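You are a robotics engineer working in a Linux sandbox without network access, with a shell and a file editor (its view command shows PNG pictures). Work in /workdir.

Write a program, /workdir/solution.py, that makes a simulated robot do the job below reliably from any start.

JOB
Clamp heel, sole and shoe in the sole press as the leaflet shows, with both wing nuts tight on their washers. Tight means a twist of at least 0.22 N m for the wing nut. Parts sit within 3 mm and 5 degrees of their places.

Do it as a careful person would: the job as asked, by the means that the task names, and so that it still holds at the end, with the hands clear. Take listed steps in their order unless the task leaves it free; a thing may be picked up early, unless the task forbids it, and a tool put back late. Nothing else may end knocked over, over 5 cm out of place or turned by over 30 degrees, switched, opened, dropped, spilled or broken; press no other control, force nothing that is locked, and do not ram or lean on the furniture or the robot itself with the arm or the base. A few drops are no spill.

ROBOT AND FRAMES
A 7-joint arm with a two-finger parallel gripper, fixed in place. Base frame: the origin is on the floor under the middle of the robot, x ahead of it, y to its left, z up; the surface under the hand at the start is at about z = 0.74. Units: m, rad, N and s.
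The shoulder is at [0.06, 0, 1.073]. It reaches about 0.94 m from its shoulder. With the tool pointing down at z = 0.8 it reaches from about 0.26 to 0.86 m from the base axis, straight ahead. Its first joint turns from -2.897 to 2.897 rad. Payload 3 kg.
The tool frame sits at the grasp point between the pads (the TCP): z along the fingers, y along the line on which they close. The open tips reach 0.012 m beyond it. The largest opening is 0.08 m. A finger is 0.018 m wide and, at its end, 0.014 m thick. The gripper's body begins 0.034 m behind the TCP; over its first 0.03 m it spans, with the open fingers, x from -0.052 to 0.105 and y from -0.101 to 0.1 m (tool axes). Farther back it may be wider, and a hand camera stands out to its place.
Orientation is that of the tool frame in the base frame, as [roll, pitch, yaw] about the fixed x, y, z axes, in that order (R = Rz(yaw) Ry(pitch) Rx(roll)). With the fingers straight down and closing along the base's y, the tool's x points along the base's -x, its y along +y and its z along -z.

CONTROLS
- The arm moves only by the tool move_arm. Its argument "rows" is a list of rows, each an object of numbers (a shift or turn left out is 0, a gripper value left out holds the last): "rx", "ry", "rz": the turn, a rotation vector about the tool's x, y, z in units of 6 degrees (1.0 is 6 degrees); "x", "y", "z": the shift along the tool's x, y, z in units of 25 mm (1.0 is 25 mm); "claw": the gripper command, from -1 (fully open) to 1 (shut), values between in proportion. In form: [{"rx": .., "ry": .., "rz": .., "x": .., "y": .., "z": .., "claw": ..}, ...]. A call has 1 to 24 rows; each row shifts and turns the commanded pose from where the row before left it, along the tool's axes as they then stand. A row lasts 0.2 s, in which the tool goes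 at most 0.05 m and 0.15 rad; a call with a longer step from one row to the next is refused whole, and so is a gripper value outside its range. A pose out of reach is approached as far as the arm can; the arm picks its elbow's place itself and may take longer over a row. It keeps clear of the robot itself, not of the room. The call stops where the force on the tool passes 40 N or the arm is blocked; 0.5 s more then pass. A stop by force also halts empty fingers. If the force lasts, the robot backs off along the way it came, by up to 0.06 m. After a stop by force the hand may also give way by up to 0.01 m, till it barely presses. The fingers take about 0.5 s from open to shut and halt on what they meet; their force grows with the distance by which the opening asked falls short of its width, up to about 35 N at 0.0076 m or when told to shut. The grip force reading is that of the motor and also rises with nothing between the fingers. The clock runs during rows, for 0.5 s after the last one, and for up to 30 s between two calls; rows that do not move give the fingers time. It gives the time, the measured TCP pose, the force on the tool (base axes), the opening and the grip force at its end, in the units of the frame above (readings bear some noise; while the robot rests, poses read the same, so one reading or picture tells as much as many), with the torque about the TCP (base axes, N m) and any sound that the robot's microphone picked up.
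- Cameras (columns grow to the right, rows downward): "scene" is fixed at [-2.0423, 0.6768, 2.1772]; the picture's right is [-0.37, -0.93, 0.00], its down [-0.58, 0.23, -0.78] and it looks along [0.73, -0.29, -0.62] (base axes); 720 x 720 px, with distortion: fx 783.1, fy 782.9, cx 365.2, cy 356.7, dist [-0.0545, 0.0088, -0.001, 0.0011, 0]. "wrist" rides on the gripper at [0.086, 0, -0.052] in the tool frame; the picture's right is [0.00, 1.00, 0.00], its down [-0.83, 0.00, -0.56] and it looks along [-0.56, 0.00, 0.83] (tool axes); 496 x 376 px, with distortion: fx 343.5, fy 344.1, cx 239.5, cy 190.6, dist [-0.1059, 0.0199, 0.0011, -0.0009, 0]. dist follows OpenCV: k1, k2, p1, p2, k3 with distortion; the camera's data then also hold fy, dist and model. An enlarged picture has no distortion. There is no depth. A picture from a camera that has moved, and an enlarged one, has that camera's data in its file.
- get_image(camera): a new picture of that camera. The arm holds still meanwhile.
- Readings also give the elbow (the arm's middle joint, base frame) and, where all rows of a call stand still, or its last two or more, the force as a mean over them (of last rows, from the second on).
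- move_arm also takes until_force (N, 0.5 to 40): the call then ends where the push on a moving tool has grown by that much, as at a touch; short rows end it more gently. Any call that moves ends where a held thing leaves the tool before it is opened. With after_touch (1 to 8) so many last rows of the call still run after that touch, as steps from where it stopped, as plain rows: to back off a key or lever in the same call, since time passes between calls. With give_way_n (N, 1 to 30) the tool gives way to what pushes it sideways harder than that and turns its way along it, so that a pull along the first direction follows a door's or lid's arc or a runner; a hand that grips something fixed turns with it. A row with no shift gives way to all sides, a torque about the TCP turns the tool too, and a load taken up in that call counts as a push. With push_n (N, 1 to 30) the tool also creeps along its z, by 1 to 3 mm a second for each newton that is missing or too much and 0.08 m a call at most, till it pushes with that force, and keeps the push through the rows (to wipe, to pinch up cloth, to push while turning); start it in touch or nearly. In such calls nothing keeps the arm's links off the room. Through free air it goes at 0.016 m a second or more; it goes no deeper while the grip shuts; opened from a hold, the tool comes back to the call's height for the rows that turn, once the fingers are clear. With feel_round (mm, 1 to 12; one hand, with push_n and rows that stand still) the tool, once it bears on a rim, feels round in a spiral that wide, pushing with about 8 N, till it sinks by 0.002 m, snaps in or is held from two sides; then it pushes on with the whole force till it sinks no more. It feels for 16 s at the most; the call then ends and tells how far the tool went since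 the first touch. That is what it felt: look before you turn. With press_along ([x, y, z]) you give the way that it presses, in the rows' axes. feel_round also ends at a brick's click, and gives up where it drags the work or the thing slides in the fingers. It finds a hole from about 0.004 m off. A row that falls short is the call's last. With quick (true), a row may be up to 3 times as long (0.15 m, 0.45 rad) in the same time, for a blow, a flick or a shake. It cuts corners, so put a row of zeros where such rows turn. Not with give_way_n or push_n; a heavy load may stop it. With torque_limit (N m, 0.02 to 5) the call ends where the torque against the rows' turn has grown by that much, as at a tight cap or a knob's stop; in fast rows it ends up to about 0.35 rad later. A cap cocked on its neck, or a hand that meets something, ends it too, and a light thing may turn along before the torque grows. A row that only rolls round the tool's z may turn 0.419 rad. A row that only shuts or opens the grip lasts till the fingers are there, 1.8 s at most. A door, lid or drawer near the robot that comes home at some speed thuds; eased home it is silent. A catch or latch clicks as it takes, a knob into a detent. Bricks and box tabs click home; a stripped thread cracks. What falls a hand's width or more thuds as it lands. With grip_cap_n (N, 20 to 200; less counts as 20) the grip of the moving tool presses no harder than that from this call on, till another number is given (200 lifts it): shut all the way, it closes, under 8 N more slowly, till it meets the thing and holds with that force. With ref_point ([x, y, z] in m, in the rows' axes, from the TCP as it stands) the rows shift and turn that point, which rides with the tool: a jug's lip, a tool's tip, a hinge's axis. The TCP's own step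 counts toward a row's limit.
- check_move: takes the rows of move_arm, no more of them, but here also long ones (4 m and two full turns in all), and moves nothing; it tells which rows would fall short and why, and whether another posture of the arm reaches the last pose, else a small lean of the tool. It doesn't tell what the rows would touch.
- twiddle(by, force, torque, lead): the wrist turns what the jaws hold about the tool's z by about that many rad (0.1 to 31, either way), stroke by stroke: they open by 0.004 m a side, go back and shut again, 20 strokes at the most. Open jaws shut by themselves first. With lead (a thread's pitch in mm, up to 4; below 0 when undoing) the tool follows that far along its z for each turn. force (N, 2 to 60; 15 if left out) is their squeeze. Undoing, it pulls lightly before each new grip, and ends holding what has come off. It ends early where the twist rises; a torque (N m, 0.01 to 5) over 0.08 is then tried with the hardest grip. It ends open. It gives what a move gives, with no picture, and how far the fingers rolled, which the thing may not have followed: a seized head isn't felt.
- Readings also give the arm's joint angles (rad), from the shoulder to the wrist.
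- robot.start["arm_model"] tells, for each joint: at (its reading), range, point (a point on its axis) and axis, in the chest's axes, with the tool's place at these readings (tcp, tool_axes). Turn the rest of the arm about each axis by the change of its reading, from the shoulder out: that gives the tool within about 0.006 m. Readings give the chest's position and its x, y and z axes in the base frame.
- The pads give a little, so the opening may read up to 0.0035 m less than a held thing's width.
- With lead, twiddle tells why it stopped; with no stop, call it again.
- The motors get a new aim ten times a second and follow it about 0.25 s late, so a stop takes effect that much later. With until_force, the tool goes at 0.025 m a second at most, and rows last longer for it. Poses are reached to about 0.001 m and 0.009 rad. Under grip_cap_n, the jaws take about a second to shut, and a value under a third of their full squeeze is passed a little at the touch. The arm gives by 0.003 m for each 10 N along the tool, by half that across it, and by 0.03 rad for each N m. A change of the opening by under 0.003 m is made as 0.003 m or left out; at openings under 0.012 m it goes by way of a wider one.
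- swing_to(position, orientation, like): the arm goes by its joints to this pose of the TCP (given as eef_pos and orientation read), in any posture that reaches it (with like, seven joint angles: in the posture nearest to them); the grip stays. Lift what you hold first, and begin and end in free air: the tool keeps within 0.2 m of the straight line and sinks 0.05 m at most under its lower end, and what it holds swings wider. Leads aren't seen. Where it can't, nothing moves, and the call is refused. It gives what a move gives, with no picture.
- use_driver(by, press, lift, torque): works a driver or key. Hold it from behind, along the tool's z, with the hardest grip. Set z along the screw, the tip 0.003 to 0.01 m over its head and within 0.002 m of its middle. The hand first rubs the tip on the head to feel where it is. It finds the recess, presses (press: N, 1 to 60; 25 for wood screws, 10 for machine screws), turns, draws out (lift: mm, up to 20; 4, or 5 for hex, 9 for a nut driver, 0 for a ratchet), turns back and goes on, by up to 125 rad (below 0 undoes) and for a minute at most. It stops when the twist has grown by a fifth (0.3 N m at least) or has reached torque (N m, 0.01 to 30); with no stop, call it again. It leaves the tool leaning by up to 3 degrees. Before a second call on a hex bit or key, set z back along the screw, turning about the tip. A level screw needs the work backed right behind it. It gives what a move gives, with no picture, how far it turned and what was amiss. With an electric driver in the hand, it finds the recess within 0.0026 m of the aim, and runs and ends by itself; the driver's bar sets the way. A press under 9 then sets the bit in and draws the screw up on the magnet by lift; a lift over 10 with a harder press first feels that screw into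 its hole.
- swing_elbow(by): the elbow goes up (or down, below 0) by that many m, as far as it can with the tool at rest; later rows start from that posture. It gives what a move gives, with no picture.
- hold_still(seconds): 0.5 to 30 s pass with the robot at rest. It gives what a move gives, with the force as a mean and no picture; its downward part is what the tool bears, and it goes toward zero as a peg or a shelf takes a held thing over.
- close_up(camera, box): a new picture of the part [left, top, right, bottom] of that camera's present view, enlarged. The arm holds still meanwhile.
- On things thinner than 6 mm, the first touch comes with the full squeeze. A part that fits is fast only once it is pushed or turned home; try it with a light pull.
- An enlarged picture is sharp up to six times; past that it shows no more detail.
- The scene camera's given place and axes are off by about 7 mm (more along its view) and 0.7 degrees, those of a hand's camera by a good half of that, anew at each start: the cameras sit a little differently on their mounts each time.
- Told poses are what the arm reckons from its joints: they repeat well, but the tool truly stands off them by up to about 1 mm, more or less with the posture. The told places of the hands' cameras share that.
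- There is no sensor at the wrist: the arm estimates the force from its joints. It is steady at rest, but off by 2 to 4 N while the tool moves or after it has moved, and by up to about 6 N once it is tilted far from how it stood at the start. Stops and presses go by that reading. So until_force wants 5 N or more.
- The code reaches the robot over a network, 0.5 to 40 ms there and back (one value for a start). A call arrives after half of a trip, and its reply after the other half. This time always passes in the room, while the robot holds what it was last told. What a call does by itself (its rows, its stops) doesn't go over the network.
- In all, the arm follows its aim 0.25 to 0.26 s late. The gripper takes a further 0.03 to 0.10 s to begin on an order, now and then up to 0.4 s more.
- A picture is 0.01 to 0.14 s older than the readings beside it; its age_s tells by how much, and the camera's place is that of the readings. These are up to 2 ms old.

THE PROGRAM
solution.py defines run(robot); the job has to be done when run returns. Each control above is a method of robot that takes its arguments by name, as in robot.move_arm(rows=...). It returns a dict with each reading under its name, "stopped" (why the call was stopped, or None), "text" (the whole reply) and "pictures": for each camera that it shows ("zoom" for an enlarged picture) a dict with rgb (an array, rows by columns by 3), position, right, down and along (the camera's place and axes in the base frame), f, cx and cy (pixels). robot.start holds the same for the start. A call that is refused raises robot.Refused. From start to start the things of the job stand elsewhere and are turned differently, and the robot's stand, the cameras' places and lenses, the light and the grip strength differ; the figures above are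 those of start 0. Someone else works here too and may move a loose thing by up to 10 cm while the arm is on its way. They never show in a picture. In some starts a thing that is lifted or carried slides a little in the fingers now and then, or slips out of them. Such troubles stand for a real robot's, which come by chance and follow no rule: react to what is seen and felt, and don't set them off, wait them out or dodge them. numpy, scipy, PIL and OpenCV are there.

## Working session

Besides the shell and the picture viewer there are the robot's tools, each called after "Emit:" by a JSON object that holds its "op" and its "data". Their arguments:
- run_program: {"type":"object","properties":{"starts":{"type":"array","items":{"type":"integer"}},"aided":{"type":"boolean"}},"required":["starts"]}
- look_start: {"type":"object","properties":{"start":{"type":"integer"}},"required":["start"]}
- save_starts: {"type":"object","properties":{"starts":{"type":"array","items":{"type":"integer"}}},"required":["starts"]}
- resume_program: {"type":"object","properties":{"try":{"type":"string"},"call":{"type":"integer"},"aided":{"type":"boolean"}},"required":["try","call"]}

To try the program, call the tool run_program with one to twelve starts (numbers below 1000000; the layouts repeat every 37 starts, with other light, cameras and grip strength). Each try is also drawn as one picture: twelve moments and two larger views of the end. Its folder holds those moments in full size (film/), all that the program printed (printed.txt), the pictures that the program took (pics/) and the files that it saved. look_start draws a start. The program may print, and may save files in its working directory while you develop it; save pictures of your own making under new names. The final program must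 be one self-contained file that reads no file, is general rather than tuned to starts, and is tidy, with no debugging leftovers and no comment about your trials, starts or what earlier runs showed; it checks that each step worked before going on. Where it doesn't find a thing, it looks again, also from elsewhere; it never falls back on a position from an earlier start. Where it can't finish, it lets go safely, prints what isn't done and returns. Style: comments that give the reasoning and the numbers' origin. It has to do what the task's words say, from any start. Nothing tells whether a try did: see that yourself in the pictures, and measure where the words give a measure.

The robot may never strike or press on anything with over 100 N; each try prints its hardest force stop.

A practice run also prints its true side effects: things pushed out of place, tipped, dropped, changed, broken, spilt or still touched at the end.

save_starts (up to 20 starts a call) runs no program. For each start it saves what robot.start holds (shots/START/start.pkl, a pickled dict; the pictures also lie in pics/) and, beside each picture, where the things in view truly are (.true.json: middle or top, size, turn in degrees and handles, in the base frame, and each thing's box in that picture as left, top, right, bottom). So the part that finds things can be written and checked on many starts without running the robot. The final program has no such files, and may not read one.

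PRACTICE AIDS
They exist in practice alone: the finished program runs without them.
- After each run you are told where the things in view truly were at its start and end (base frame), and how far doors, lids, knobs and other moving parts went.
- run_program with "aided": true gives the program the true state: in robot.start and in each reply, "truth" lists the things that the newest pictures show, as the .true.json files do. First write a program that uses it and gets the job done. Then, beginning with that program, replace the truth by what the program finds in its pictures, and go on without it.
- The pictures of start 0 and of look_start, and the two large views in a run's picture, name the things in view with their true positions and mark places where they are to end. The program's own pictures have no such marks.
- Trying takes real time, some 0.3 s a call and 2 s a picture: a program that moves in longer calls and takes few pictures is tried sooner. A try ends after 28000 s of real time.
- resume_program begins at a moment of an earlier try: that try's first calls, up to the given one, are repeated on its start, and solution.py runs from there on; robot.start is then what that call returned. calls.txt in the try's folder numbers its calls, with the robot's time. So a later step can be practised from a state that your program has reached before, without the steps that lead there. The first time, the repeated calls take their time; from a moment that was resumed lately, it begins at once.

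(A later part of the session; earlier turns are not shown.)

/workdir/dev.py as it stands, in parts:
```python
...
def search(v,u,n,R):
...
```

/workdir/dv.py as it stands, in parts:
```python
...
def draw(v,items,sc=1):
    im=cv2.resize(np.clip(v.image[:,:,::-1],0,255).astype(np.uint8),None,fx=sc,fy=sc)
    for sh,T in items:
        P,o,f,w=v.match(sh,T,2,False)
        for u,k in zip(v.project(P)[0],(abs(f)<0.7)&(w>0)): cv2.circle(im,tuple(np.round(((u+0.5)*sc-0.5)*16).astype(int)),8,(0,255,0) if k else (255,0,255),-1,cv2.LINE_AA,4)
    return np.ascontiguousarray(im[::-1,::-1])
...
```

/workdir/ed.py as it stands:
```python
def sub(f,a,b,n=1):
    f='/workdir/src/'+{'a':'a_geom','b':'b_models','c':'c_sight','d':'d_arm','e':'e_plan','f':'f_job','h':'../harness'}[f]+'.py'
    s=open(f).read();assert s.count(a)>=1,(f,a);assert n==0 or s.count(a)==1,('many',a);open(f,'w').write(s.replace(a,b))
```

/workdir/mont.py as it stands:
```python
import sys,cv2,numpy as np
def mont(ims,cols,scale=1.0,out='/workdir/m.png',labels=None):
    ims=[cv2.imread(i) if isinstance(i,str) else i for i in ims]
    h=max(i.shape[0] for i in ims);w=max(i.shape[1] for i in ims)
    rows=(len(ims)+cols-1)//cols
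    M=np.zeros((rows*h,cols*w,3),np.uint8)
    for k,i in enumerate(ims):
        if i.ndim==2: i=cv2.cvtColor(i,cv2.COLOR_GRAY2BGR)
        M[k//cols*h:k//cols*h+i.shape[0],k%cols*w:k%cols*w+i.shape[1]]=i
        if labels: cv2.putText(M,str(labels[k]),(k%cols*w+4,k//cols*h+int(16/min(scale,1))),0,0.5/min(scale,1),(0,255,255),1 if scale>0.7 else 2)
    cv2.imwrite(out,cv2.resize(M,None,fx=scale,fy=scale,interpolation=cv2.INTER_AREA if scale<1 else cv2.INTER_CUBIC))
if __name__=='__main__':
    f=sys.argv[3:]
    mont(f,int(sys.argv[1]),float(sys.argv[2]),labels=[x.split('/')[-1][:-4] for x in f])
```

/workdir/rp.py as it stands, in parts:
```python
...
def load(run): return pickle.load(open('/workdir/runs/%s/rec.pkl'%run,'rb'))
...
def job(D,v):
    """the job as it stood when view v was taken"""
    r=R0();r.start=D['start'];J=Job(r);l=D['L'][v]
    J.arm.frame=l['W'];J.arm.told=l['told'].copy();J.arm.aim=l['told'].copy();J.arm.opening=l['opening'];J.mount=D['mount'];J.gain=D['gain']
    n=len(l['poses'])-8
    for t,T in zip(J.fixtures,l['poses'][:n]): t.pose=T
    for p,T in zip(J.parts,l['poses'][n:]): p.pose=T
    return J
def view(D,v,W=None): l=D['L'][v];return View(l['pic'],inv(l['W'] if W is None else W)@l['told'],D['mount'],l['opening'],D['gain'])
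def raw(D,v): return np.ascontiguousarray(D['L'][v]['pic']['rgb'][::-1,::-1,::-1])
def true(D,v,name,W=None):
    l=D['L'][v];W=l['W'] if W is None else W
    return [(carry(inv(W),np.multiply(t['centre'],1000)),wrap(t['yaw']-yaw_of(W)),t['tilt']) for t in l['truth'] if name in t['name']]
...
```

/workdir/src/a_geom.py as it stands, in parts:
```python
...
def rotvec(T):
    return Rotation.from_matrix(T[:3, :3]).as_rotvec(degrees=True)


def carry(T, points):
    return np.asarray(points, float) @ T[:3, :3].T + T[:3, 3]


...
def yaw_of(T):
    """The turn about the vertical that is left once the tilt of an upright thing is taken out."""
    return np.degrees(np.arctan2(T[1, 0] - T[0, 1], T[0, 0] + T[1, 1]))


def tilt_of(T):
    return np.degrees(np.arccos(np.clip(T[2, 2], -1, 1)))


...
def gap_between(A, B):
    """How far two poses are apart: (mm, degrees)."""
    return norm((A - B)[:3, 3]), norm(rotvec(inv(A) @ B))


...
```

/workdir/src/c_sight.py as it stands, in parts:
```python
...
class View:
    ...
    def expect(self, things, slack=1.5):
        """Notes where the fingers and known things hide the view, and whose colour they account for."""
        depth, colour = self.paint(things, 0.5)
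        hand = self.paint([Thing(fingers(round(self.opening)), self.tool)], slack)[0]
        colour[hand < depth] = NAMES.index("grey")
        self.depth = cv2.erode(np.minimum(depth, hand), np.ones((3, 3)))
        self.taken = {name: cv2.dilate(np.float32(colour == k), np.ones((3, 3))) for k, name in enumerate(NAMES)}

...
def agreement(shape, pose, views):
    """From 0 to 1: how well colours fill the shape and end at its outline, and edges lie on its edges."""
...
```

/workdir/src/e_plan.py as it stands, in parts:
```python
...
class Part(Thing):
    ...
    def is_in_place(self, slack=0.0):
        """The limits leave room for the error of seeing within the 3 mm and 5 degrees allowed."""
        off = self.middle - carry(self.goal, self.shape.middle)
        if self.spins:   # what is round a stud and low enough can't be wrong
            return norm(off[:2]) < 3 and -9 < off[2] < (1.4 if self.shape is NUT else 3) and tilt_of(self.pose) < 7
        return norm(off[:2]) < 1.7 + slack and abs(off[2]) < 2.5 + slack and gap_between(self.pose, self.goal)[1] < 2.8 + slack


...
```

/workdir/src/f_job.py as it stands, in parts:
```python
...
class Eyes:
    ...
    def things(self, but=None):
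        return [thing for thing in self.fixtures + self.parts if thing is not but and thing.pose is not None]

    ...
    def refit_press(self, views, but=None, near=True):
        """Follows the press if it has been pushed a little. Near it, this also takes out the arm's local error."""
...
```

```bash
cd /workdir && export OMP_NUM_THREADS=1 OPENBLAS_NUM_THREADS=1 && sed -n 195,380p src/e_plan.py; grep -n "def draw" -A16 dv.py
```

```text
        """The best way to take the part straight to its place."""
        best = NO_PLAN
        for grasp in grasps:
            if grasp.cost + 2.5 < best.cost:
                cost, goal = self.goal_for(part, grasp)
                if grasp.cost + cost < best.cost:
                    best = Plan(grasp.cost + cost, grasp, goal, None)
        return best

    def above(self, level):
        return [body for body in self.obstacles + self.reserved if body[3][2] > level + 0.5]

    def spots(self, part, attitude, count):
        """Free poses on the board, or on the bench beside it, for a part in that attitude, each with a
        cost. The best are near the part and at an easy reach."""
        attitude = shift(z=-carry(attitude, part.shape.corners)[:, 2].min()) @ attitude
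        places = carry(self.board, [(x, y, BENCH_TOP * (abs(x) > 420)) for x in range(-470, 491, 20) for y in range(-170, 71, 20)
                                    if not 400 < abs(x) < 460])
        space = np.clip(distance_to(self.above(0), places + [0, 0, 4]), 1, 80)
        costs = norm(places - part.middle, axis=1) / 100 + 200 / space + 3 * (places[:, 2] < 0) \
            + abs(norm((places - self.arm.shoulder)[:, :2], axis=1) - 480) / 100
        spots = []
        for cost, place in sorted(zip(costs[space > 15], places[space > 15].tolist())):
            if len(spots) < count and all(norm(spot[:3, 3] - place) > 60 for _, spot in spots):
                for yaw in range(0, 360, 30):
                    there = Thing(part.shape, shift(*place) @ turn(z=yaw) @ attitude)
                    corners = carry(inv(self.board) @ there.pose, 0.8 * part.shape.corners) * [1, 1, 0] + [0, 0, place[2]]
                    if BOARD.solids[place[2] < 0].distance(corners).max() < 0.1 and \
                            clearance(placed([there]), self.above(place[2]), 13.0) > 12:
                        spots.append((cost, there.pose))
        return spots

    def set_down(self, part, grasps, spots, flop, next_cost):
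        """The cheapest way to one of the spots, counting what the next step from there costs. The part
        may be let go tipped onto its far edge; it then slides off the finger by up to 5 mm."""
        options, base = [], part.shape.corners[abs(part.shape.corners[:, 2]) < 0.5]
        for grasp in grasps[:60]:
            away = unit(grasp.pose[:3, 2] * (part.spins, 1, 0))   # the bar can only rock about its long edge
            edge = away * (base @ away).max()
            for tilt in np.linspace(0, flop, 7) if flop and grasp.pose[2, 2] > -0.85 else (0,):
                tipped = shift(*edge - away * min(5, tilt / 5)) @ turn(*(tilt * np.cross([0, 0, 1], away))) @ shift(*-edge)
                for cost, spot in spots:
                    cost += grasp.cost + 12 * (tilt / max(flop, 1)) ** 2
                    tool = spot @ tipped @ grasp.pose
                    if tilt_of(tool @ DOWN) < 85 and carry(tool, HAND.corners)[:, 2].min() > 2:
                        options.append((cost + 0.1 * tilt_of(tool @ DOWN), cost, grasp, spot @ tipped, spot))
        best, after = NO_PLAN, {}
        for bound, cost, grasp, pose, spot in sorted(options, key=lambda entry: entry[0])[:4000]:
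            if len(after) > (60 if next_cost == self.direct else 12):   # looking two steps ahead takes long
                break
            if bound + 2 + after.get(id(spot), min(after.values(), default=0)) < best.cost - 1 or best is NO_PLAN:
                cost += self.release_cost(grasp, pose) if after.get(id(spot), 0) < np.inf else np.inf
                if cost < np.inf and id(spot) not in after:
                    there = copy(part)
                    there.pose = spot
                    after[id(spot)] = next_cost(there, self.grasps(there)).cost
                if cost + after.get(id(spot), 0) < best.cost:
                    best = Plan(cost + after[id(spot)], grasp, pose, spot)
        return best

    def detour(self, part, grasps):
        """Sets the part upright where a direct move can follow. The hand may have to lean far for that,
        which it can only do high up: the bar has its stands, a nut the top of the fitted bar."""
        if part.shape is BAR and not self.reserved:
            spots = [(0, self.board @ shift(0, STAND_Y, STAND_TOP) @ turn(z=yaw)) for yaw in (0, 180)]
        else:
            spots = self.spots(part, part.rests[part.shape is BAR], 60)
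        if part.shape is NUT and tilt_of(part.pose) > 60:
            spots += [(6, shift(x, 0, BAR_TOP) @ turn(z=yaw)) for x in (0, 90) for yaw in range(0, 360, 15)]
        return self.set_down(part, [grasp for grasp in grasps if not grasp.rough], spots, part.flop, self.direct)

    def plan(self, part, aside=False):
        """The next move for a part: to its place (unless it is to go aside), else to stand it up for a
        better grasp, else out into the open, as it lies or on its side."""
        grasps = self.grasps(part) or self.grasps(part, thorough=True)
        plan = NO_PLAN if aside else self.direct(part, grasps)
        if plan.cost > 20:
            plan = min(plan, self.detour(part, grasps), key=lambda plan: plan.cost + 8 * (plan.rest is not None))
        for attitude in (shift(*-part.pose[:3, 3]) @ part.pose, *part.sides)[int(tilt_of(part.pose) > 135):]:
            if plan is NO_PLAN and grasps:
                plan = self.set_down(part, grasps, self.spots(part, attitude, 20), 0, self.detour)
        return plan

    def openness(self, place):
        """The room round a place for the fingers and, higher up, the hand; best in front of the press."""
        room = distance_to(self.above(0), np.array([[*place[:2], z] for z in (7, 70)]))
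        return np.minimum(room, (35, 100)).sum() - max(abs(place[1] + 90), 60) / 2

    def stroke(self, part):
        """For a part that offers no grasp: how the shut fingertips move it toward open ground, from behind
        or else from on top. Gives the tool's first pose, the shift from there, and whether it is on top."""
        itself, steps = placed([part]), np.linspace(0, 1, 7)[:, None]
        low = *part.middle[:2], (carry(part.pose, part.shape.corners)[:, 2].min() + part.middle[2]) / 2
        ways = [way for way in WAYS if clearance(placed(
            Thing(part.shape, shift(*step + (0, 0, 2)) @ part.pose) for step in steps[1:] * way), self.obstacles, 1.0) > -1]
        ways.sort(key=lambda way: -self.openness(part.middle + way))
        tips = [tool_at(0, 0, 0, heading) @ turn(y=pitch) @ shift(9 * np.sign(pitch), 0, -12)
                for pitch in (0, -12, 12, -24, 24, -32, 32, 40) for heading in range(0, 360, 15)]
        for way, on_top, tip in product(ways[:1 + len(ways) // 2], (False, True)[part.shape is WASHER:], tips):
            out = np.array([0, 0, 1]) if on_top else -unit(way)
            T = shift(*low + out * (part.shape.size / 2 + 30)) @ tip
            for _ in range(6):
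                T = shift(*out * (3 * (not on_top) - clearance(placed([Thing(fingers(0), T)]), itself, 99.0))) @ T
            if not self.failed(T) and all(self.finger_room(shift(*step) @ T, 0) > 0.5 for step in steps * way) and \
                    all(self.strain(shift(*step) @ T, 0) < np.inf for step in steps[::2] * way) and \
                    clearance(placed([Thing(HAND, T)]), itself, 2.0) > 1.8:
                return T, shift(*way), on_top
        return None, None, False

    def sidestep(self, start, opening, load):
        """The shift after which a load can rise freely: it may have slid under an end of the bar."""
        for way in [np.zeros(3)] + WAYS:
            steps = [way * t for t in (0.3, 0.6, 1)] + [way + (0, 0, z) for z in range(10, 91, 10)]
            if all(self.room(shift(*step) @ start, opening, load, 4.0) > 3 * way.any() for step in steps):
                return way
        return np.zeros(3)

    def relief(self, margin):
        """How high the things stand over the bench, in cells, with a margin all round."""
        tops = np.full(GRID.shape[:2], BENCH_TOP, np.float32)
        for _, planes, low, high in self.obstacles:
            if high[2] < 300:   # the hand never has to pass over anything taller
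                patch = tuple(slice(*np.searchsorted(line, (a - CELL, b + CELL)))
                              for line, a, b in zip((GRID[:, 0, 0], GRID[0, :, 1]), low, high))
                roof = planes[planes[:, 2] > -0.01]
                top = ((0.7 * CELL - GRID[patch] @ roof[:, :2].T - roof[:, 3]) / np.maximum(roof[:, 2], 1e-3)).min(2)
                tops[patch] = np.maximum(tops[patch], np.minimum(top, high[2]))
        width = 2 * round(margin / CELL) + 1
        return cv2.dilate(tops, cv2.getStructuringElement(cv2.MORPH_ELLIPSE, (width, width))) + margin

    def low_way(self, start, goal, outline, load):
        """Poses between start and goal along which a load can stay low, and away from the leaflet and the
        bench's edge, so that it comes to no harm if it slips. The search is over turn, bearing and reach."""
        hub = shift(*self.arm.shoulder[:2])
        turns = [start] + self.arm.between(start, goal, np.inf, 20)
        turns = [turn(z=-self.arm.bearing(T[:3, 3])) @ shift(*-T[:3, 3]) @ T for T in turns]
        ends = np.array([(self.arm.bearing(T[:3, 3]), norm((T - hub)[:2, 3])) for T in (start, goal)]).T
        bearings = np.arange(ends[0].min() - 14, ends[0].max() + 14, 2)
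        reaches = np.arange(min(*ends[1], 340), max(*ends[1], 660) + 8, 16)
        places = np.array([hub @ turn(z=bearing) for bearing in bearings])[:, None] @ np.array([shift(r) for r in reaches])
        poses = places @ np.array(turns)[:, None, None]
        relief = self.relief(24)
        heights = np.array([height_over(relief, layer, outline) for layer in poses])
        core = carry(load.pose, (load.shape.corners + load.shape.middle) / 2)
        astray = abs(poses[..., 1, :3] @ core.T + poses[..., 1, 3:] - BOARD_Y).max(-1)
        risk = (1 + (heights - heights.min()) / 20) * np.maximum(1, astray / 25 - 2.4)
        risk *= np.where(over_press(poses[..., 3]), 4, 1)   # on the press it would be hard to get at
        number = np.arange(risk.size).reshape(risk.shape)
        links = []
        for step in ((1, 0, 0), (0, 1, 0), (0, 0, 1), (0, 1, 1), (0, 1, -1), (1, 1, 0), (1, -1, 0)):
            other = np.roll(np.pad(number, 1, constant_values=-1), step, (0, 1, 2))[1:-1, 1:-1, 1:-1]
            a, b = number[other >= 0], other[other >= 0]
            links.append(((risk.flat[a] + risk.flat[b]) * (16 * norm(step) + abs(heights.flat[a] - heights.flat[b])), a, b))
        costs, a, b = map(np.concatenate, zip(*links))
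        first, last = (number[i, abs(bearings - ends[0, i]).argmin(), abs(reaches - ends[1, i]).argmin()] for i in (0, -1))
        onward = dijkstra(coo_matrix((costs, (a, b)), (risk.size,) * 2), False, last, True)[1]
        way = [first]
        while way[-1] != last:
            way.append(onward[way[-1]])
        return [shift(z=min(start[2, 3], goal[2, 3])) @ T for T in poses.reshape(-1, 4, 4)[way[3:-2:3]]]

    def route(self, start, goal, opening, load):
        """Poses that lead up from start, over all things on the way and down to goal."""
        riders = [Thing(HAND, np.eye(4)), Thing(fingers(round(opening)), np.eye(4))] + [load] * bool(load)
        outline = np.hstack([body[0] for body in placed(riders)])
        outline = outline[:, np.unique(outline // [[14], [14], [6], [1]], axis=1, return_index=True)[1]]
        path = [start]
        for T in (self.low_way(start, goal, outline[:, outline[2] > -70], load) if load else []) + [goal]:
            path += self.arm.between(path[-1], T, 30)
        own = np.array(path)[:, 2, 3]
        needed = own + height_over(self.relief(16 if load else 24), np.array(path), outline)
        for i, T in enumerate(path):   # the forearm, too, can hang as low as the studs
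            z = max(own[i], needed[i])
            while z - 210 * T[2, 2] < 350 and self.arm_room(shift(z=z - own[i]) @ T) < 15:
                needed[i] = z = z + 15
        heights = np.max([own, needed, np.r_[needed[1:], 0], np.r_[0, needed[:-1]]], axis=0)
        heights = np.minimum(np.maximum.accumulate(heights), np.maximum.accumulate(heights[::-1])[::-1])
        return [shift(z=rise) @ T for rise, T in zip(heights - own, path)] + [goal]
19:def draw(v,items,sc=1):
20-    im=cv2.resize(np.clip(v.image[:,:,::-1],0,255).astype(np.uint8),None,fx=sc,fy=sc)
21-    for sh,T in items:
22-        P,o,f,w=v.match(sh,T,2,False)
23-        for u,k in zip(v.project(P)[0],(abs(f)<0.7)&(w>0)): cv2.circle(im,tuple(np.round(((u+0.5)*sc-0.5)*16).astype(int)),8,(0,255,0) if k else (255,0,255),-1,cv2.LINE_AA,4)
24-    return np.ascontiguousarray(im[::-1,::-1])
25-def six(T): return np.r_[T[:3,3],rotvec(T)]
26-def mk(D,tag,W,mount,gain): return [View(l['pic'],inv(W)@l['told'],mount,l.get('opening',80),gain) for l in D['L'] if l['tag']==tag]
```

```bash
cd /workdir && export OMP_NUM_THREADS=1 OPENBLAS_NUM_THREADS=1 && cat > q2.py <<'E'
from rp import *
import glob,re
out=[]
for f in sorted(glob.glob('runs/02[6-9]*/log.txt')+glob.glob('runs/03*/log.txt')):
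    run=f.split('/')[1]
    hits=[re.search(r' v(\d+) inspect shoe True \S+ \((\S+) (\S+) (\S+) ',l) for l in open(f)]
    hits=[h for h in hits if h and abs(float(h[2]))<6 and abs(float(h[3]))<6]
    if not hits: continue
    try: D=load(run)
    except Exception as e: continue
    v=int(hits[0][1]);vs=(v-3,v-2,v-1)
    try:
        J=job(D,vs[-1]);p=J.parts[2]
        views=[view(D,k,D['L'][vs[-1]]['W']) for k in vs]
    except Exception as e: print(run,e);continue
    J.refit_press(views,near=True)
    for w in views: w.expect(J.things(but=p))
    t=true(D,vs[-1],'shoe',J.arm.frame)
    T=fit(SHOE,p.goal,views,FREE,4);S=fit(SHOE,p.goal,views,SLIDING,4)
    pr=[q for q in true(D,vs[-1],'press',J.arm.frame) if abs(q[0][2]-72)<2]
    print(run,'free',rotvec(T).round(1),'%.2f'%agreement(SHOE,T,views),(carry(T,SHOE.middle)-carry(p.goal,SHOE.middle)).round(1),'slide',S[:2,3].round(1),'%.2f'%agreement(SHOE,S,views),'true',(t[0][0]-pr[0][0]).round(1) if t and pr else None,t[0][2] if t else None)
E
python q2.py
```

```text
026_start8 free [ 1.4  0.2 -0.2] 0.86 [ 0.1  0.2 -0.1] slide [ 0.2 -0.1] 0.82 true [ 0.  0. -1.] 0
027_start21 free [ 0.3  0.3 -0.4] 0.85 [ 0.7  0.4 -0.1] slide [0.8 0.3] 0.85 true [ 0.7  0.7 -1. ] 0
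029_start31 free [ 1.6  0.2 -0.3] 0.83 [0.6 0.3 0.3] slide [ 0.7 -0. ] 0.81 true [ 0.7  0.7 -1. ] 0
029_start34 free [ 0.9  0.2 -1.4] 0.86 [-1.  -0.7  0.3] slide [-1. -1.] 0.85 true [-0.7 -0.7 -1. ] 0
029_start35 free [ 1.1  0.4 -0.6] 0.83 [-0.3 -0.9 -0.8] slide [-0.1 -1.4] 0.81 true [-0.  -1.4 -1. ] 0
029_start36 free [ 0.5  0.2 -0.2] 0.82 [0.6 0.3 0.1] slide [0.7 0.1] 0.81 true [ 0.7  0.7 -1. ] 0
031_start57 free [ 0.8  0.2 -0.2] 0.78 [ 0.4  0.1 -0.4] slide [ 0.6 -0.3] 0.77 true [ 0.  0. -1.] 0
031_start59 free [ 0.8  0.2 -0.4] 0.83 [-0.1  0.5 -0.1] slide [-0.1  0.3] 0.83 true [ 0.7  0.7 -1. ] 0
031_start62 free [ 0.9 -0.  -0.2] 0.87 [0.5 0.3 0.3] slide [0.4 0.2] 0.83 true [ 0.  0. -1.] 0
031_start66 free [ 1.2  0.1 -0.1] 0.87 [ 0.3  0.6 -0.2] slide [0.4 0.2] 0.87 true [ 0.  0. -1.] 0
031_start68 free [ 1.4  0.2 -1. ] 0.79 [-0.5 -0.7  0.2] slide [-0.5 -1.1] 0.75 true [-0.7 -0.7 -1. ] 0
031_start69 free [ 0.2  0.4 -0.2] 0.88 [ 0.7 -0.4 -0.5] slide [ 0.9 -0.6] 0.87 true [ 0.7  0.7 -1. ] 0
031_start70 free [ 0.3  0.4 -0.6] 0.88 [ 0.4 -0.6  0.1] slide [ 0.6 -0.6] 0.87 true [ 0.  0. -1.] 0
031_start71 free [ 0.7  0.4 -0.1] 0.84 [ 0.2 -0.  -0.6] slide [ 0.4 -0.4] 0.84 true [ 0.  0. -1.] 0
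031_start72 free [0.5 0.3 0.3] 0.84 [0.3 0.8 0.1] slide [0.4 0.5] 0.84 true [ 0.7  0.7 -1. ] 0
031_start73 free [ 1.5  0.2 -0.3] 0.87 [ 0.2 -0.2 -0.7] slide [ 0.4 -0.8] 0.83 true [ 0.7 -0.7 -1. ] 0
032_start69 free [0.5 0.7 0.3] 0.91 [-3.2 -0.2 -0.5] slide [-3.  -0.5] 0.91 true [-2.8 -1.4 -1. ] 0
033_start38 free [ 0.9  0.3 -0.4] 0.77 [-1.   0.7 -0.2] slide [-0.9  0.5] 0.77 true [-1.  1. -1.] 0
033_start39 free [ 0.4  0.2 -0.1] 0.83 [ 0.6 -0.6 -0. ] slide [ 0.7 -0.7] 0.83 true [ 0.7 -0.7 -1. ] 0
033_start40 free [2.7 0.9 0.2] 0.81 [ 0.6  0.5 -0.1] slide [ 1.  -0.4] 0.72 true [ 1.4  0.  -1. ] 0
033_start43 free [ 1.6 -0.1 -0.5] 0.83 [1.8 0.3 0.4] slide [1.7 0. ] 0.80 true [ 2.1  0.7 -1. ] 0
033_start45 free [ 0.7  0.1 -0.3] 0.85 [ 1.5 -0.2  0.3] slide [ 1.5 -0.4] 0.83 true [ 1.4 -0.  -1. ] 0
033_start46 free [ 0.7  0.2 -0.7] 0.87 [ 0.2 -0.2 -0.1] slide [ 0.3 -0.4] 0.87 true [ 1.4 -0.  -1. ] 0
033_start52 free [ 1.   0.1 -0.1] 0.86 [ 0.8  1.5 -0.1] slide [0.9 1.2] 0.85 true [ 1.4  1.4 -1. ] 0
033_start54 free [1.1 0.4 0.1] 0.86 [-1.4  0.6 -0.7] slide [-1.2  0.2] 0.84 true [-0.7  0.7 -1. ] 0
033_start55 free [ 1.1  0.1 -1.4] 0.87 [-1.  -0.2  0.1] slide [-0.9 -0.5] 0.85 true [-0.7 -0.7 -1. ] 0
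033_start58 free [ 0.5  0.3 -0.1] 0.85 [ 0.9  0.6 -0.6] slide [1.  0.3] 0.86 true [ 2.1  0.7 -1. ] 0
```

```bash
cd /workdir && cat ed.py && python - <<'E'
from ed import sub
sub('e','''        return norm(off[:2]) < 1.7 + slack and abs(off[2]) < 2.5 + slack and gap_between(self.pose, self.goal)[1] < 2.8 + slack
''','''        errors = norm(off[:2]), abs(off[2]), abs(yaw_of(self.pose)), tilt_of(self.pose)
        return np.less(errors, np.add((1.6, 2.3, 2.7, 4), slack)).all()
''')
sub('e','def is_in_place(self, slack=0.0):','def is_in_place(self, slack):')
sub('f','part.fitted = part.is_in_place()','part.fitted = part.is_in_place(slack=min(attempt / 10, 0.6))')
sub('f','shoe.is_in_place(slack=0.6)','shoe.is_in_place(slack=0.7)')
E
grep -n "is_in_place" *.py src/*.py | grep -v solution | cut -c1-150; for r in 54 55; do echo == $r; grep -v "refit\|fixtures\|LOCATE" runs/033_start$r/log.txt | cut -c1-150 | sed -n 3,36p; done
```

```text
def sub(f,a,b,n=1):
    f='/workdir/src/'+{'a':'a_geom','b':'b_models','c':'c_sight','d':'d_arm','e':'e_plan','f':'f_job','h':'../harness'}[f]+'.py'
    s=open(f).read();assert s.count(a)>=1,(f,a);assert n==0 or s.count(a)==1,('many',a);open(f,'w').write(s.replace(a,b))
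src/e_plan.py:29:    def is_in_place(self, slack):
src/f_job.py:447:        shoe.fitted = shoe.is_in_place(slack=0.7)
src/f_job.py:466:                    part.fitted = part.is_in_place(slack=min(attempt / 10, 0.6))
== 54
#25 46s v11 survey [[230, 27], [-366, -60], [-231, -121], [-1, -175], [345, -49], [345, 10], [233, -89], [412, -195]]
#31 78s v14 inspect heel True 0.79 (232.7 27.7 7.5 y147.7 t9.3) truth-[-0.4  0.4 -0.4] y148 t10
#31 78s v14 pick heel w58 c6 tw80 ln6 
#42 101s v15   picked [ 0.1 -0.1 -0.1] [226.9  29.8  33.3] h148.4 F[ 1.1 -0.4 -1.8] M-0.13 o56.8 q3 0.2
#42 101s v15 put (310.0 -150.0 0.0 y0.0 t0.0) ln10
#45 108s v16   load [ 0.4  0.1 -0. ] [ 0.  0. -0.] truth-[ 0.8 -0.5  0.1] y-0 t0
#50 114s v16   short 4.4 [ 314.9 -148.7   14.9] h-0.1 F[1. 1. 0.] M-0.03 o56.8 q3 -0.4
#50 114s v16   down (310.2 -149.1 0.3 y-0.0 t0.4) [ 314.9 -148.7   14.9] h-0.1 F[1. 1. 0.] M-0.03 o56.8 q3 -0.4
#58 128s v19 inspect heel True 0.81 (310.5 -149.6 0.6 y0.2 t0.0) truth-[ 0.6 -0.3 -0.6] y-0 t0
#58 128s v19 pick heel w58 c4 tw127 ln0 
#69 147s v20   picked [ 0.9  0.  -0.1] [ 316.3 -149.1   27. ] h-179.7 F[ 1.6  1.  -0.7] M-0.17 o56.8 q3 -0.1
#69 147s v20 put (-87.0 0.0 14.6 y0.0 t0.0) ln0
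#70 152s v20 DROP put heel [  71.1 -101.7  117.4]
#71 153s v20   travel failed (152.9 102.3 -38.4 y-9.0 t0.2) [  70.9 -101.7  117.4] h-171.0 F[ 1.4  0.5 -0.7] M0.00 o79.8 q3 -0.1 [0.737, 0.229, -0.122
#71 153s v20   down None [  70.9 -101.7  117.4] h-171.0 F[ 1.4  0.5 -0.7] M0.00 o79.8 q3 -0.1
Trying again: a move was forced drop.
#81 170s v24 survey [[77, -110], [-366, -59], [-231, -121], [0, -173], [345, -50], [345, 10], [233, -89], [412, -195]]
#87 202s v27 inspect heel True 0.70 (77.1 -110.6 0.4 y22.8 t0.0) truth-[ 0.2 -0.3 -0.5] y23 t0
#87 202s v27 pick heel w64 c16 tw34 ln20 
Trying again: the heel is no longer where it was.
#100 228s v32 survey [[77, -110], [-366, -60], [-231, -121], [0, -169], [345, -49], [345, 10], [233, -89], [412, -195]]
#106 260s v35 inspect heel True 0.78 (77.0 -110.9 0.5 y22.8 t0.0) truth-[ 0.3  0.  -0.5] y23 t0
#106 260s v35 pick heel w64 c25 tw34 ln20 
#118 283s v36   picked [-0.1 -0.3  0. ] [  71.8 -100.7   54.7] h112.9 F[ 0.8  1.  -0.5] M-0.01 o63.6 q3 -0.4
#118 283s v36 put (190.0 -170.0 0.0 y-60.0 t0.0) ln20
#120 288s v37   load [-0.2 -0.1  0. ] [-0.   0.   0.1] truth-[-0.3 -0.   0.3] y-60 t1
#121 290s v37   short 4.4 [ 193.1 -169.5   31. ] h30.3 F[1.2 0.3 4. ] M0.16 o63.6 q3 -0.5
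#122 291s v37   short 20.1 [ 193.5 -169.5   30.7] h30.3 F[ 1.5 -0.6  1.6] M0.07 o63.6 q3 -0.5
#122 291s v37   down (192.5 -170.2 16.1 y-59.8 t0.4) [ 193.5 -169.5   30.7] h30.3 F[ 1.5 -0.6  1.6] M0.07 o63.6 q3 -0.5
#125 302s v37   short 24.4 [  75.5 -108.1   15.4] h112.6 F[ 0.  -0.2  1. ] M0.02 o63.6 q3 -0.4
Trying again: the heel did not go down.
#135 319s v41 survey [[76, -109], [-366, -60], [-231, -121], [32, -169], [345, -49], [345, 11], [233, -89], [412, -195]]
#141 349s v44 inspect heel True 0.82 (75.8 -109.6 0.4 y22.6 t0.0) truth-[ 0.1  0.2 -0.5] y23 t0
#141 349s v44 pick heel w64 c29 tw33 ln20 
== 55
#27 47s v12 survey [[257, 60], [-365, -59], [-265, -35], [0, -170], [345, -50], [345, 10], [411, -164], [151, -232]]
#33 78s v15 inspect heel True 0.85 (257.7 57.9 4.9 y91.9 t7.5) truth-[ 0.3  0.9 -0.8] y92 t8
#33 78s v15 pick heel w58 c5 tw31 ln8 
#44 100s v16   picked [ 0.7 -0.  -0.1] [258.   64.9  30.1] h92.1 F[-0.2  1.6 -1.1] M0.01 o56.9 q3 0.1
#44 100s v16 put (250.0 -110.0 0.0 y0.0 t0.0) ln0
#46 105s v17   load [ 0.3 -0.1 -0. ] [-0.  0. -0.] truth-[ 1.5 -0.2 -0.3] y-1 t1
#51 111s v17   short 4.4 [ 256.1 -108.2   15.1] h0.0 F[-0.5  0.6  1.3] M0.12 o56.9 q3 -0.2
#51 111s v17   down (250.9 -109.0 0.3 y0.1 t0.1) [ 256.1 -108.2   15.1] h0.0 F[-0.5  0.6  1.3] M0.12 o56.9 q3 -0.2
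#59 125s v20 inspect heel True 0.84 (251.8 -109.3 0.3 y-0.5 t0.0) truth-[ 0.3  0.9 -0.3] y-1 t0
#59 125s v20 pick heel w58 c4 tw127 ln0 
Trying again: the heel is no longer where it was.
#72 148s v25 survey [[175, -121], [-365, -59], [-265, -36], [0, -170], [345, -50], [345, 10], [411, -163], [150, -232]]
#78 181s v28 inspect heel True 0.75 (174.6 -121.8 0.4 y0.9 t0.0) truth-[ 1.1  0.7 -0.4] y1 t0
#78 181s v28 pick heel w58 c10 tw123 ln20 
#90 201s v29   picked [ 0.1  0.8 -0.1] [ 191.6 -119.9   54.9] h-179.3 F[-0.4  0.4 -0.1] M-0.02 o56.9 q3 0.3
#90 201s v29 put (-87.0 0.0 14.6 y0.0 t0.0) ln20
   #91 STOP stopped in row 4: the held thing left the tool; the commanded pose is now the measured one
#91 202s v29   travel failed (231.8 124.2 -111.4 y7.2 t2.6) [ 175.3 -123.6  104.7] h172.3 F[ 0.4 -0.8  0.3] M-0.22 o0.0 q3 0.3 [-0.126, 0.454, 0.3, 2.
#91 202s v29   down (169.0 -123.4 89.9 y-7.7 t0.6) [ 175.3 -123.6  104.7] h172.3 F[ 0.4 -0.8  0.3] M-0.22 o0.0 q3 0.3
Trying again: a move was stopped in row 4: the held thing left the tool.
#101 218s v33 survey [[202, -119], [-365, -59], [-265, -36], [1, -170], [345, -50], [345, 10], [410, -164], None]
#107 255s v36 inspect heel True 0.79 (201.7 -119.6 0.5 y4.2 t0.0) truth-[ 0.3  0.5 -0.5] y4 t0
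#107 255s v36 pick heel w58 c4 tw128 ln0 
#118 274s v37   picked [ 0.3  0.8 -0.1] [ 206.7 -118.    27.8] h-176.4 F[-0.4  0.5 -0.3] M0.10 o56.9 q3 0.2
#118 274s v37 put (-87.0 0.0 14.6 y0.0 t0.0) ln0
#119 276s v37 DROP put heel [ 156.  -124.5  105.9]
#120 277s v37   travel failed (237.8 124.9 -26.2 y27.0 t0.2) [ 155.8 -124.3  106. ] h153.0 F[0.3 1.7 0.9] M0.02 o79.9 q3 0.2 [0.08, 0.351, 0.178, 2.23
#120 277s v37   down None [ 155.8 -124.3  106. ] h153.0 F[0.3 1.7 0.9] M0.02 o79.9 q3 0.2
Trying again: a move was forced drop.
#130 293s v41 survey [[170, -119], [-364, -59], [-265, -36], [0, -168], [344, -50], [344, 10], [411, -163], None]
#136 326s v44 inspect heel True 0.79 (169.3 -120.4 0.3 y-14.4 t0.0) truth-[ 0.7  0.8 -0.3] y-15 t0
#136 326s v44 pick heel w64 c10 tw17 ln0 
Trying again: the heel is no longer where it was.
#149 349s v49 survey [[170, -120], [-365, -59], [-265, -36], [0, -168], [345, -50], [345, 10], [411, -163], [154, -233]]
```

```bash
cd /workdir && export OMP_NUM_THREADS=1 OPENBLAS_NUM_THREADS=1 && cat > q1.py <<'E'
from rp import *
ims=[]
for run,v in (('033_start54',27),('033_start55',44)):
    D=load(run);J=job(D,v);p=J.parts[0];w=view(D,v);w.expect(J.things(but=p))
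    T=fit(p.shape,p.pose,[w],(1.5,1.5,.2,0,0,.5),3)
    print(run,agreement(p.shape,T,[w]))
    ims+= [draw(w,[(p.shape,T)]),np.uint8(w.share['brown'][::-1,::-1]*255)]
D=load('033_start54')
for v in range(28,42): print(v,true(D,v,'bar')[:1])
ims+=[raw(D,35),raw(D,36)]
mont(ims,2,0.9)
E
python q1.py; grep -v "refit\|fixtures\|LOCATE" runs/033_start54/log.txt | cut -c1-150 | sed -n 37,52p
```

```text
033_start54 0.35385954405135833
033_start55 0.4828002091285937
28 [(array([  -0.04, -170.32,   39.94]), np.float64(-0.034560889234199976), 0)]
29 [(array([  -0.04, -170.32,   39.94]), np.float64(-0.034560889234199976), 0)]
30 [(array([  -0.04, -170.32,   39.94]), np.float64(-0.034560889234199976), 0)]
31 [(array([  -0.04, -170.32,   39.94]), np.float64(-0.034560889234199976), 0)]
32 [(array([  -0.04, -170.32,   39.94]), np.float64(-0.034560889234199976), 0)]
33 [(array([  -0.04, -170.32,   39.94]), np.float64(-0.034560889234199976), 0)]
34 [(array([  -0.04, -170.32,   39.94]), np.float64(-0.034560889234199976), 0)]
35 [(array([  -0.04, -170.32,   39.94]), np.float64(-0.034560889234199976), 0)]
36 [(array([  91.18, -173.91,  158.94]), np.float64(4.9654391107658), 76)]
37 [(array([  31.78, -169.63,   39.94]), np.float64(-0.034560889234199976), 0)]
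38 [(array([  31.78, -169.63,   39.94]), np.float64(-0.034560889234199976), 0)]
39 [(array([  31.78, -169.63,   39.94]), np.float64(-0.034560889234199976), 0)]
40 [(array([  31.78, -169.63,   39.94]), np.float64(-0.034560889234199976), 0)]
41 [(array([  31.78, -169.63,   39.94]), np.float64(-0.034560889234199976), 0)]
#153 375s v45   picked [-0.1 -0.3  0. ] [  72.2 -101.3   62.6] h112.5 F[ 0.3 -0.4 -0.9] M-0.14 o63.3 q3 -0.5
#153 375s v45 put (270.0 -170.0 0.0 y-60.0 t0.0) ln20
#155 380s v46   load [-0.6  0.3 -0.2] [ 0.   0.  -0.1] truth-[ 0.4  0.4 -0.9] y-60 t0
#160 387s v46   short 4.8 [ 269.5 -171.    23. ] h29.5 F[1.3 1.  1.6] M0.23 o63.3 q3 -0.6
#160 387s v46   down (270.1 -170.4 0.8 y-60.4 t0.1) [ 269.5 -171.    23. ] h29.5 F[1.3 1.  1.6] M0.23 o63.3 q3 -0.6
#171 405s v49 inspect heel True 0.77 (270.7 -170.4 0.5 y-60.3 t0.0) truth-[ 0.3 -0.4 -0.6] y-60 t0
#171 405s v49 pick heel w58 c5 tw64 ln0 
#182 423s v50   picked [ 0.3 -0.1 -0. ] [ 274.1 -175.1   26.9] h119.5 F[ 2.3  1.4 -1.9] M-0.19 o56.8 q3 0.1
#182 423s v50 put (-87.0 0.0 14.6 y0.0 t0.0) ln0
#185 430s v51   load [-0.2  0.1  0.3] [-0. -0.  0.] truth-[-0.7 -0.  -0.5] y-0 t0
#190 439s v51   down (-86.1 0.2 14.5 y0.0 t0.2) [-80.9   0.8  30.1] h-179.9 F[1.  0.1 1. ] M0.04 o56.8 q3 0.3
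#198 452s v54 inspect heel True 0.82 (-86.5 0.0 14.6 y0.3 t0.0) truth-[ 0.2 -0.1 -0.5] y-0 t0
#204 467s v57 inspect sole True 0.89 (-365.3 -60.1 8.3 y90.1 t0.0) truth-[-0.3  0.9 -0.2] y90 t0
#204 467s v57 pick sole w53 c4 tw146 ln0 
#215 491s v58   picked [ 0.1  0.4 -0.1] [-369.   -74.7   27.8] h-89.8 F[ 0.9  0.2 -1.1] M-0.21 o53.4 q3 0.6
#215 491s v58 put (0.0 0.0 30.5 y0.0 t0.0) ln0
```

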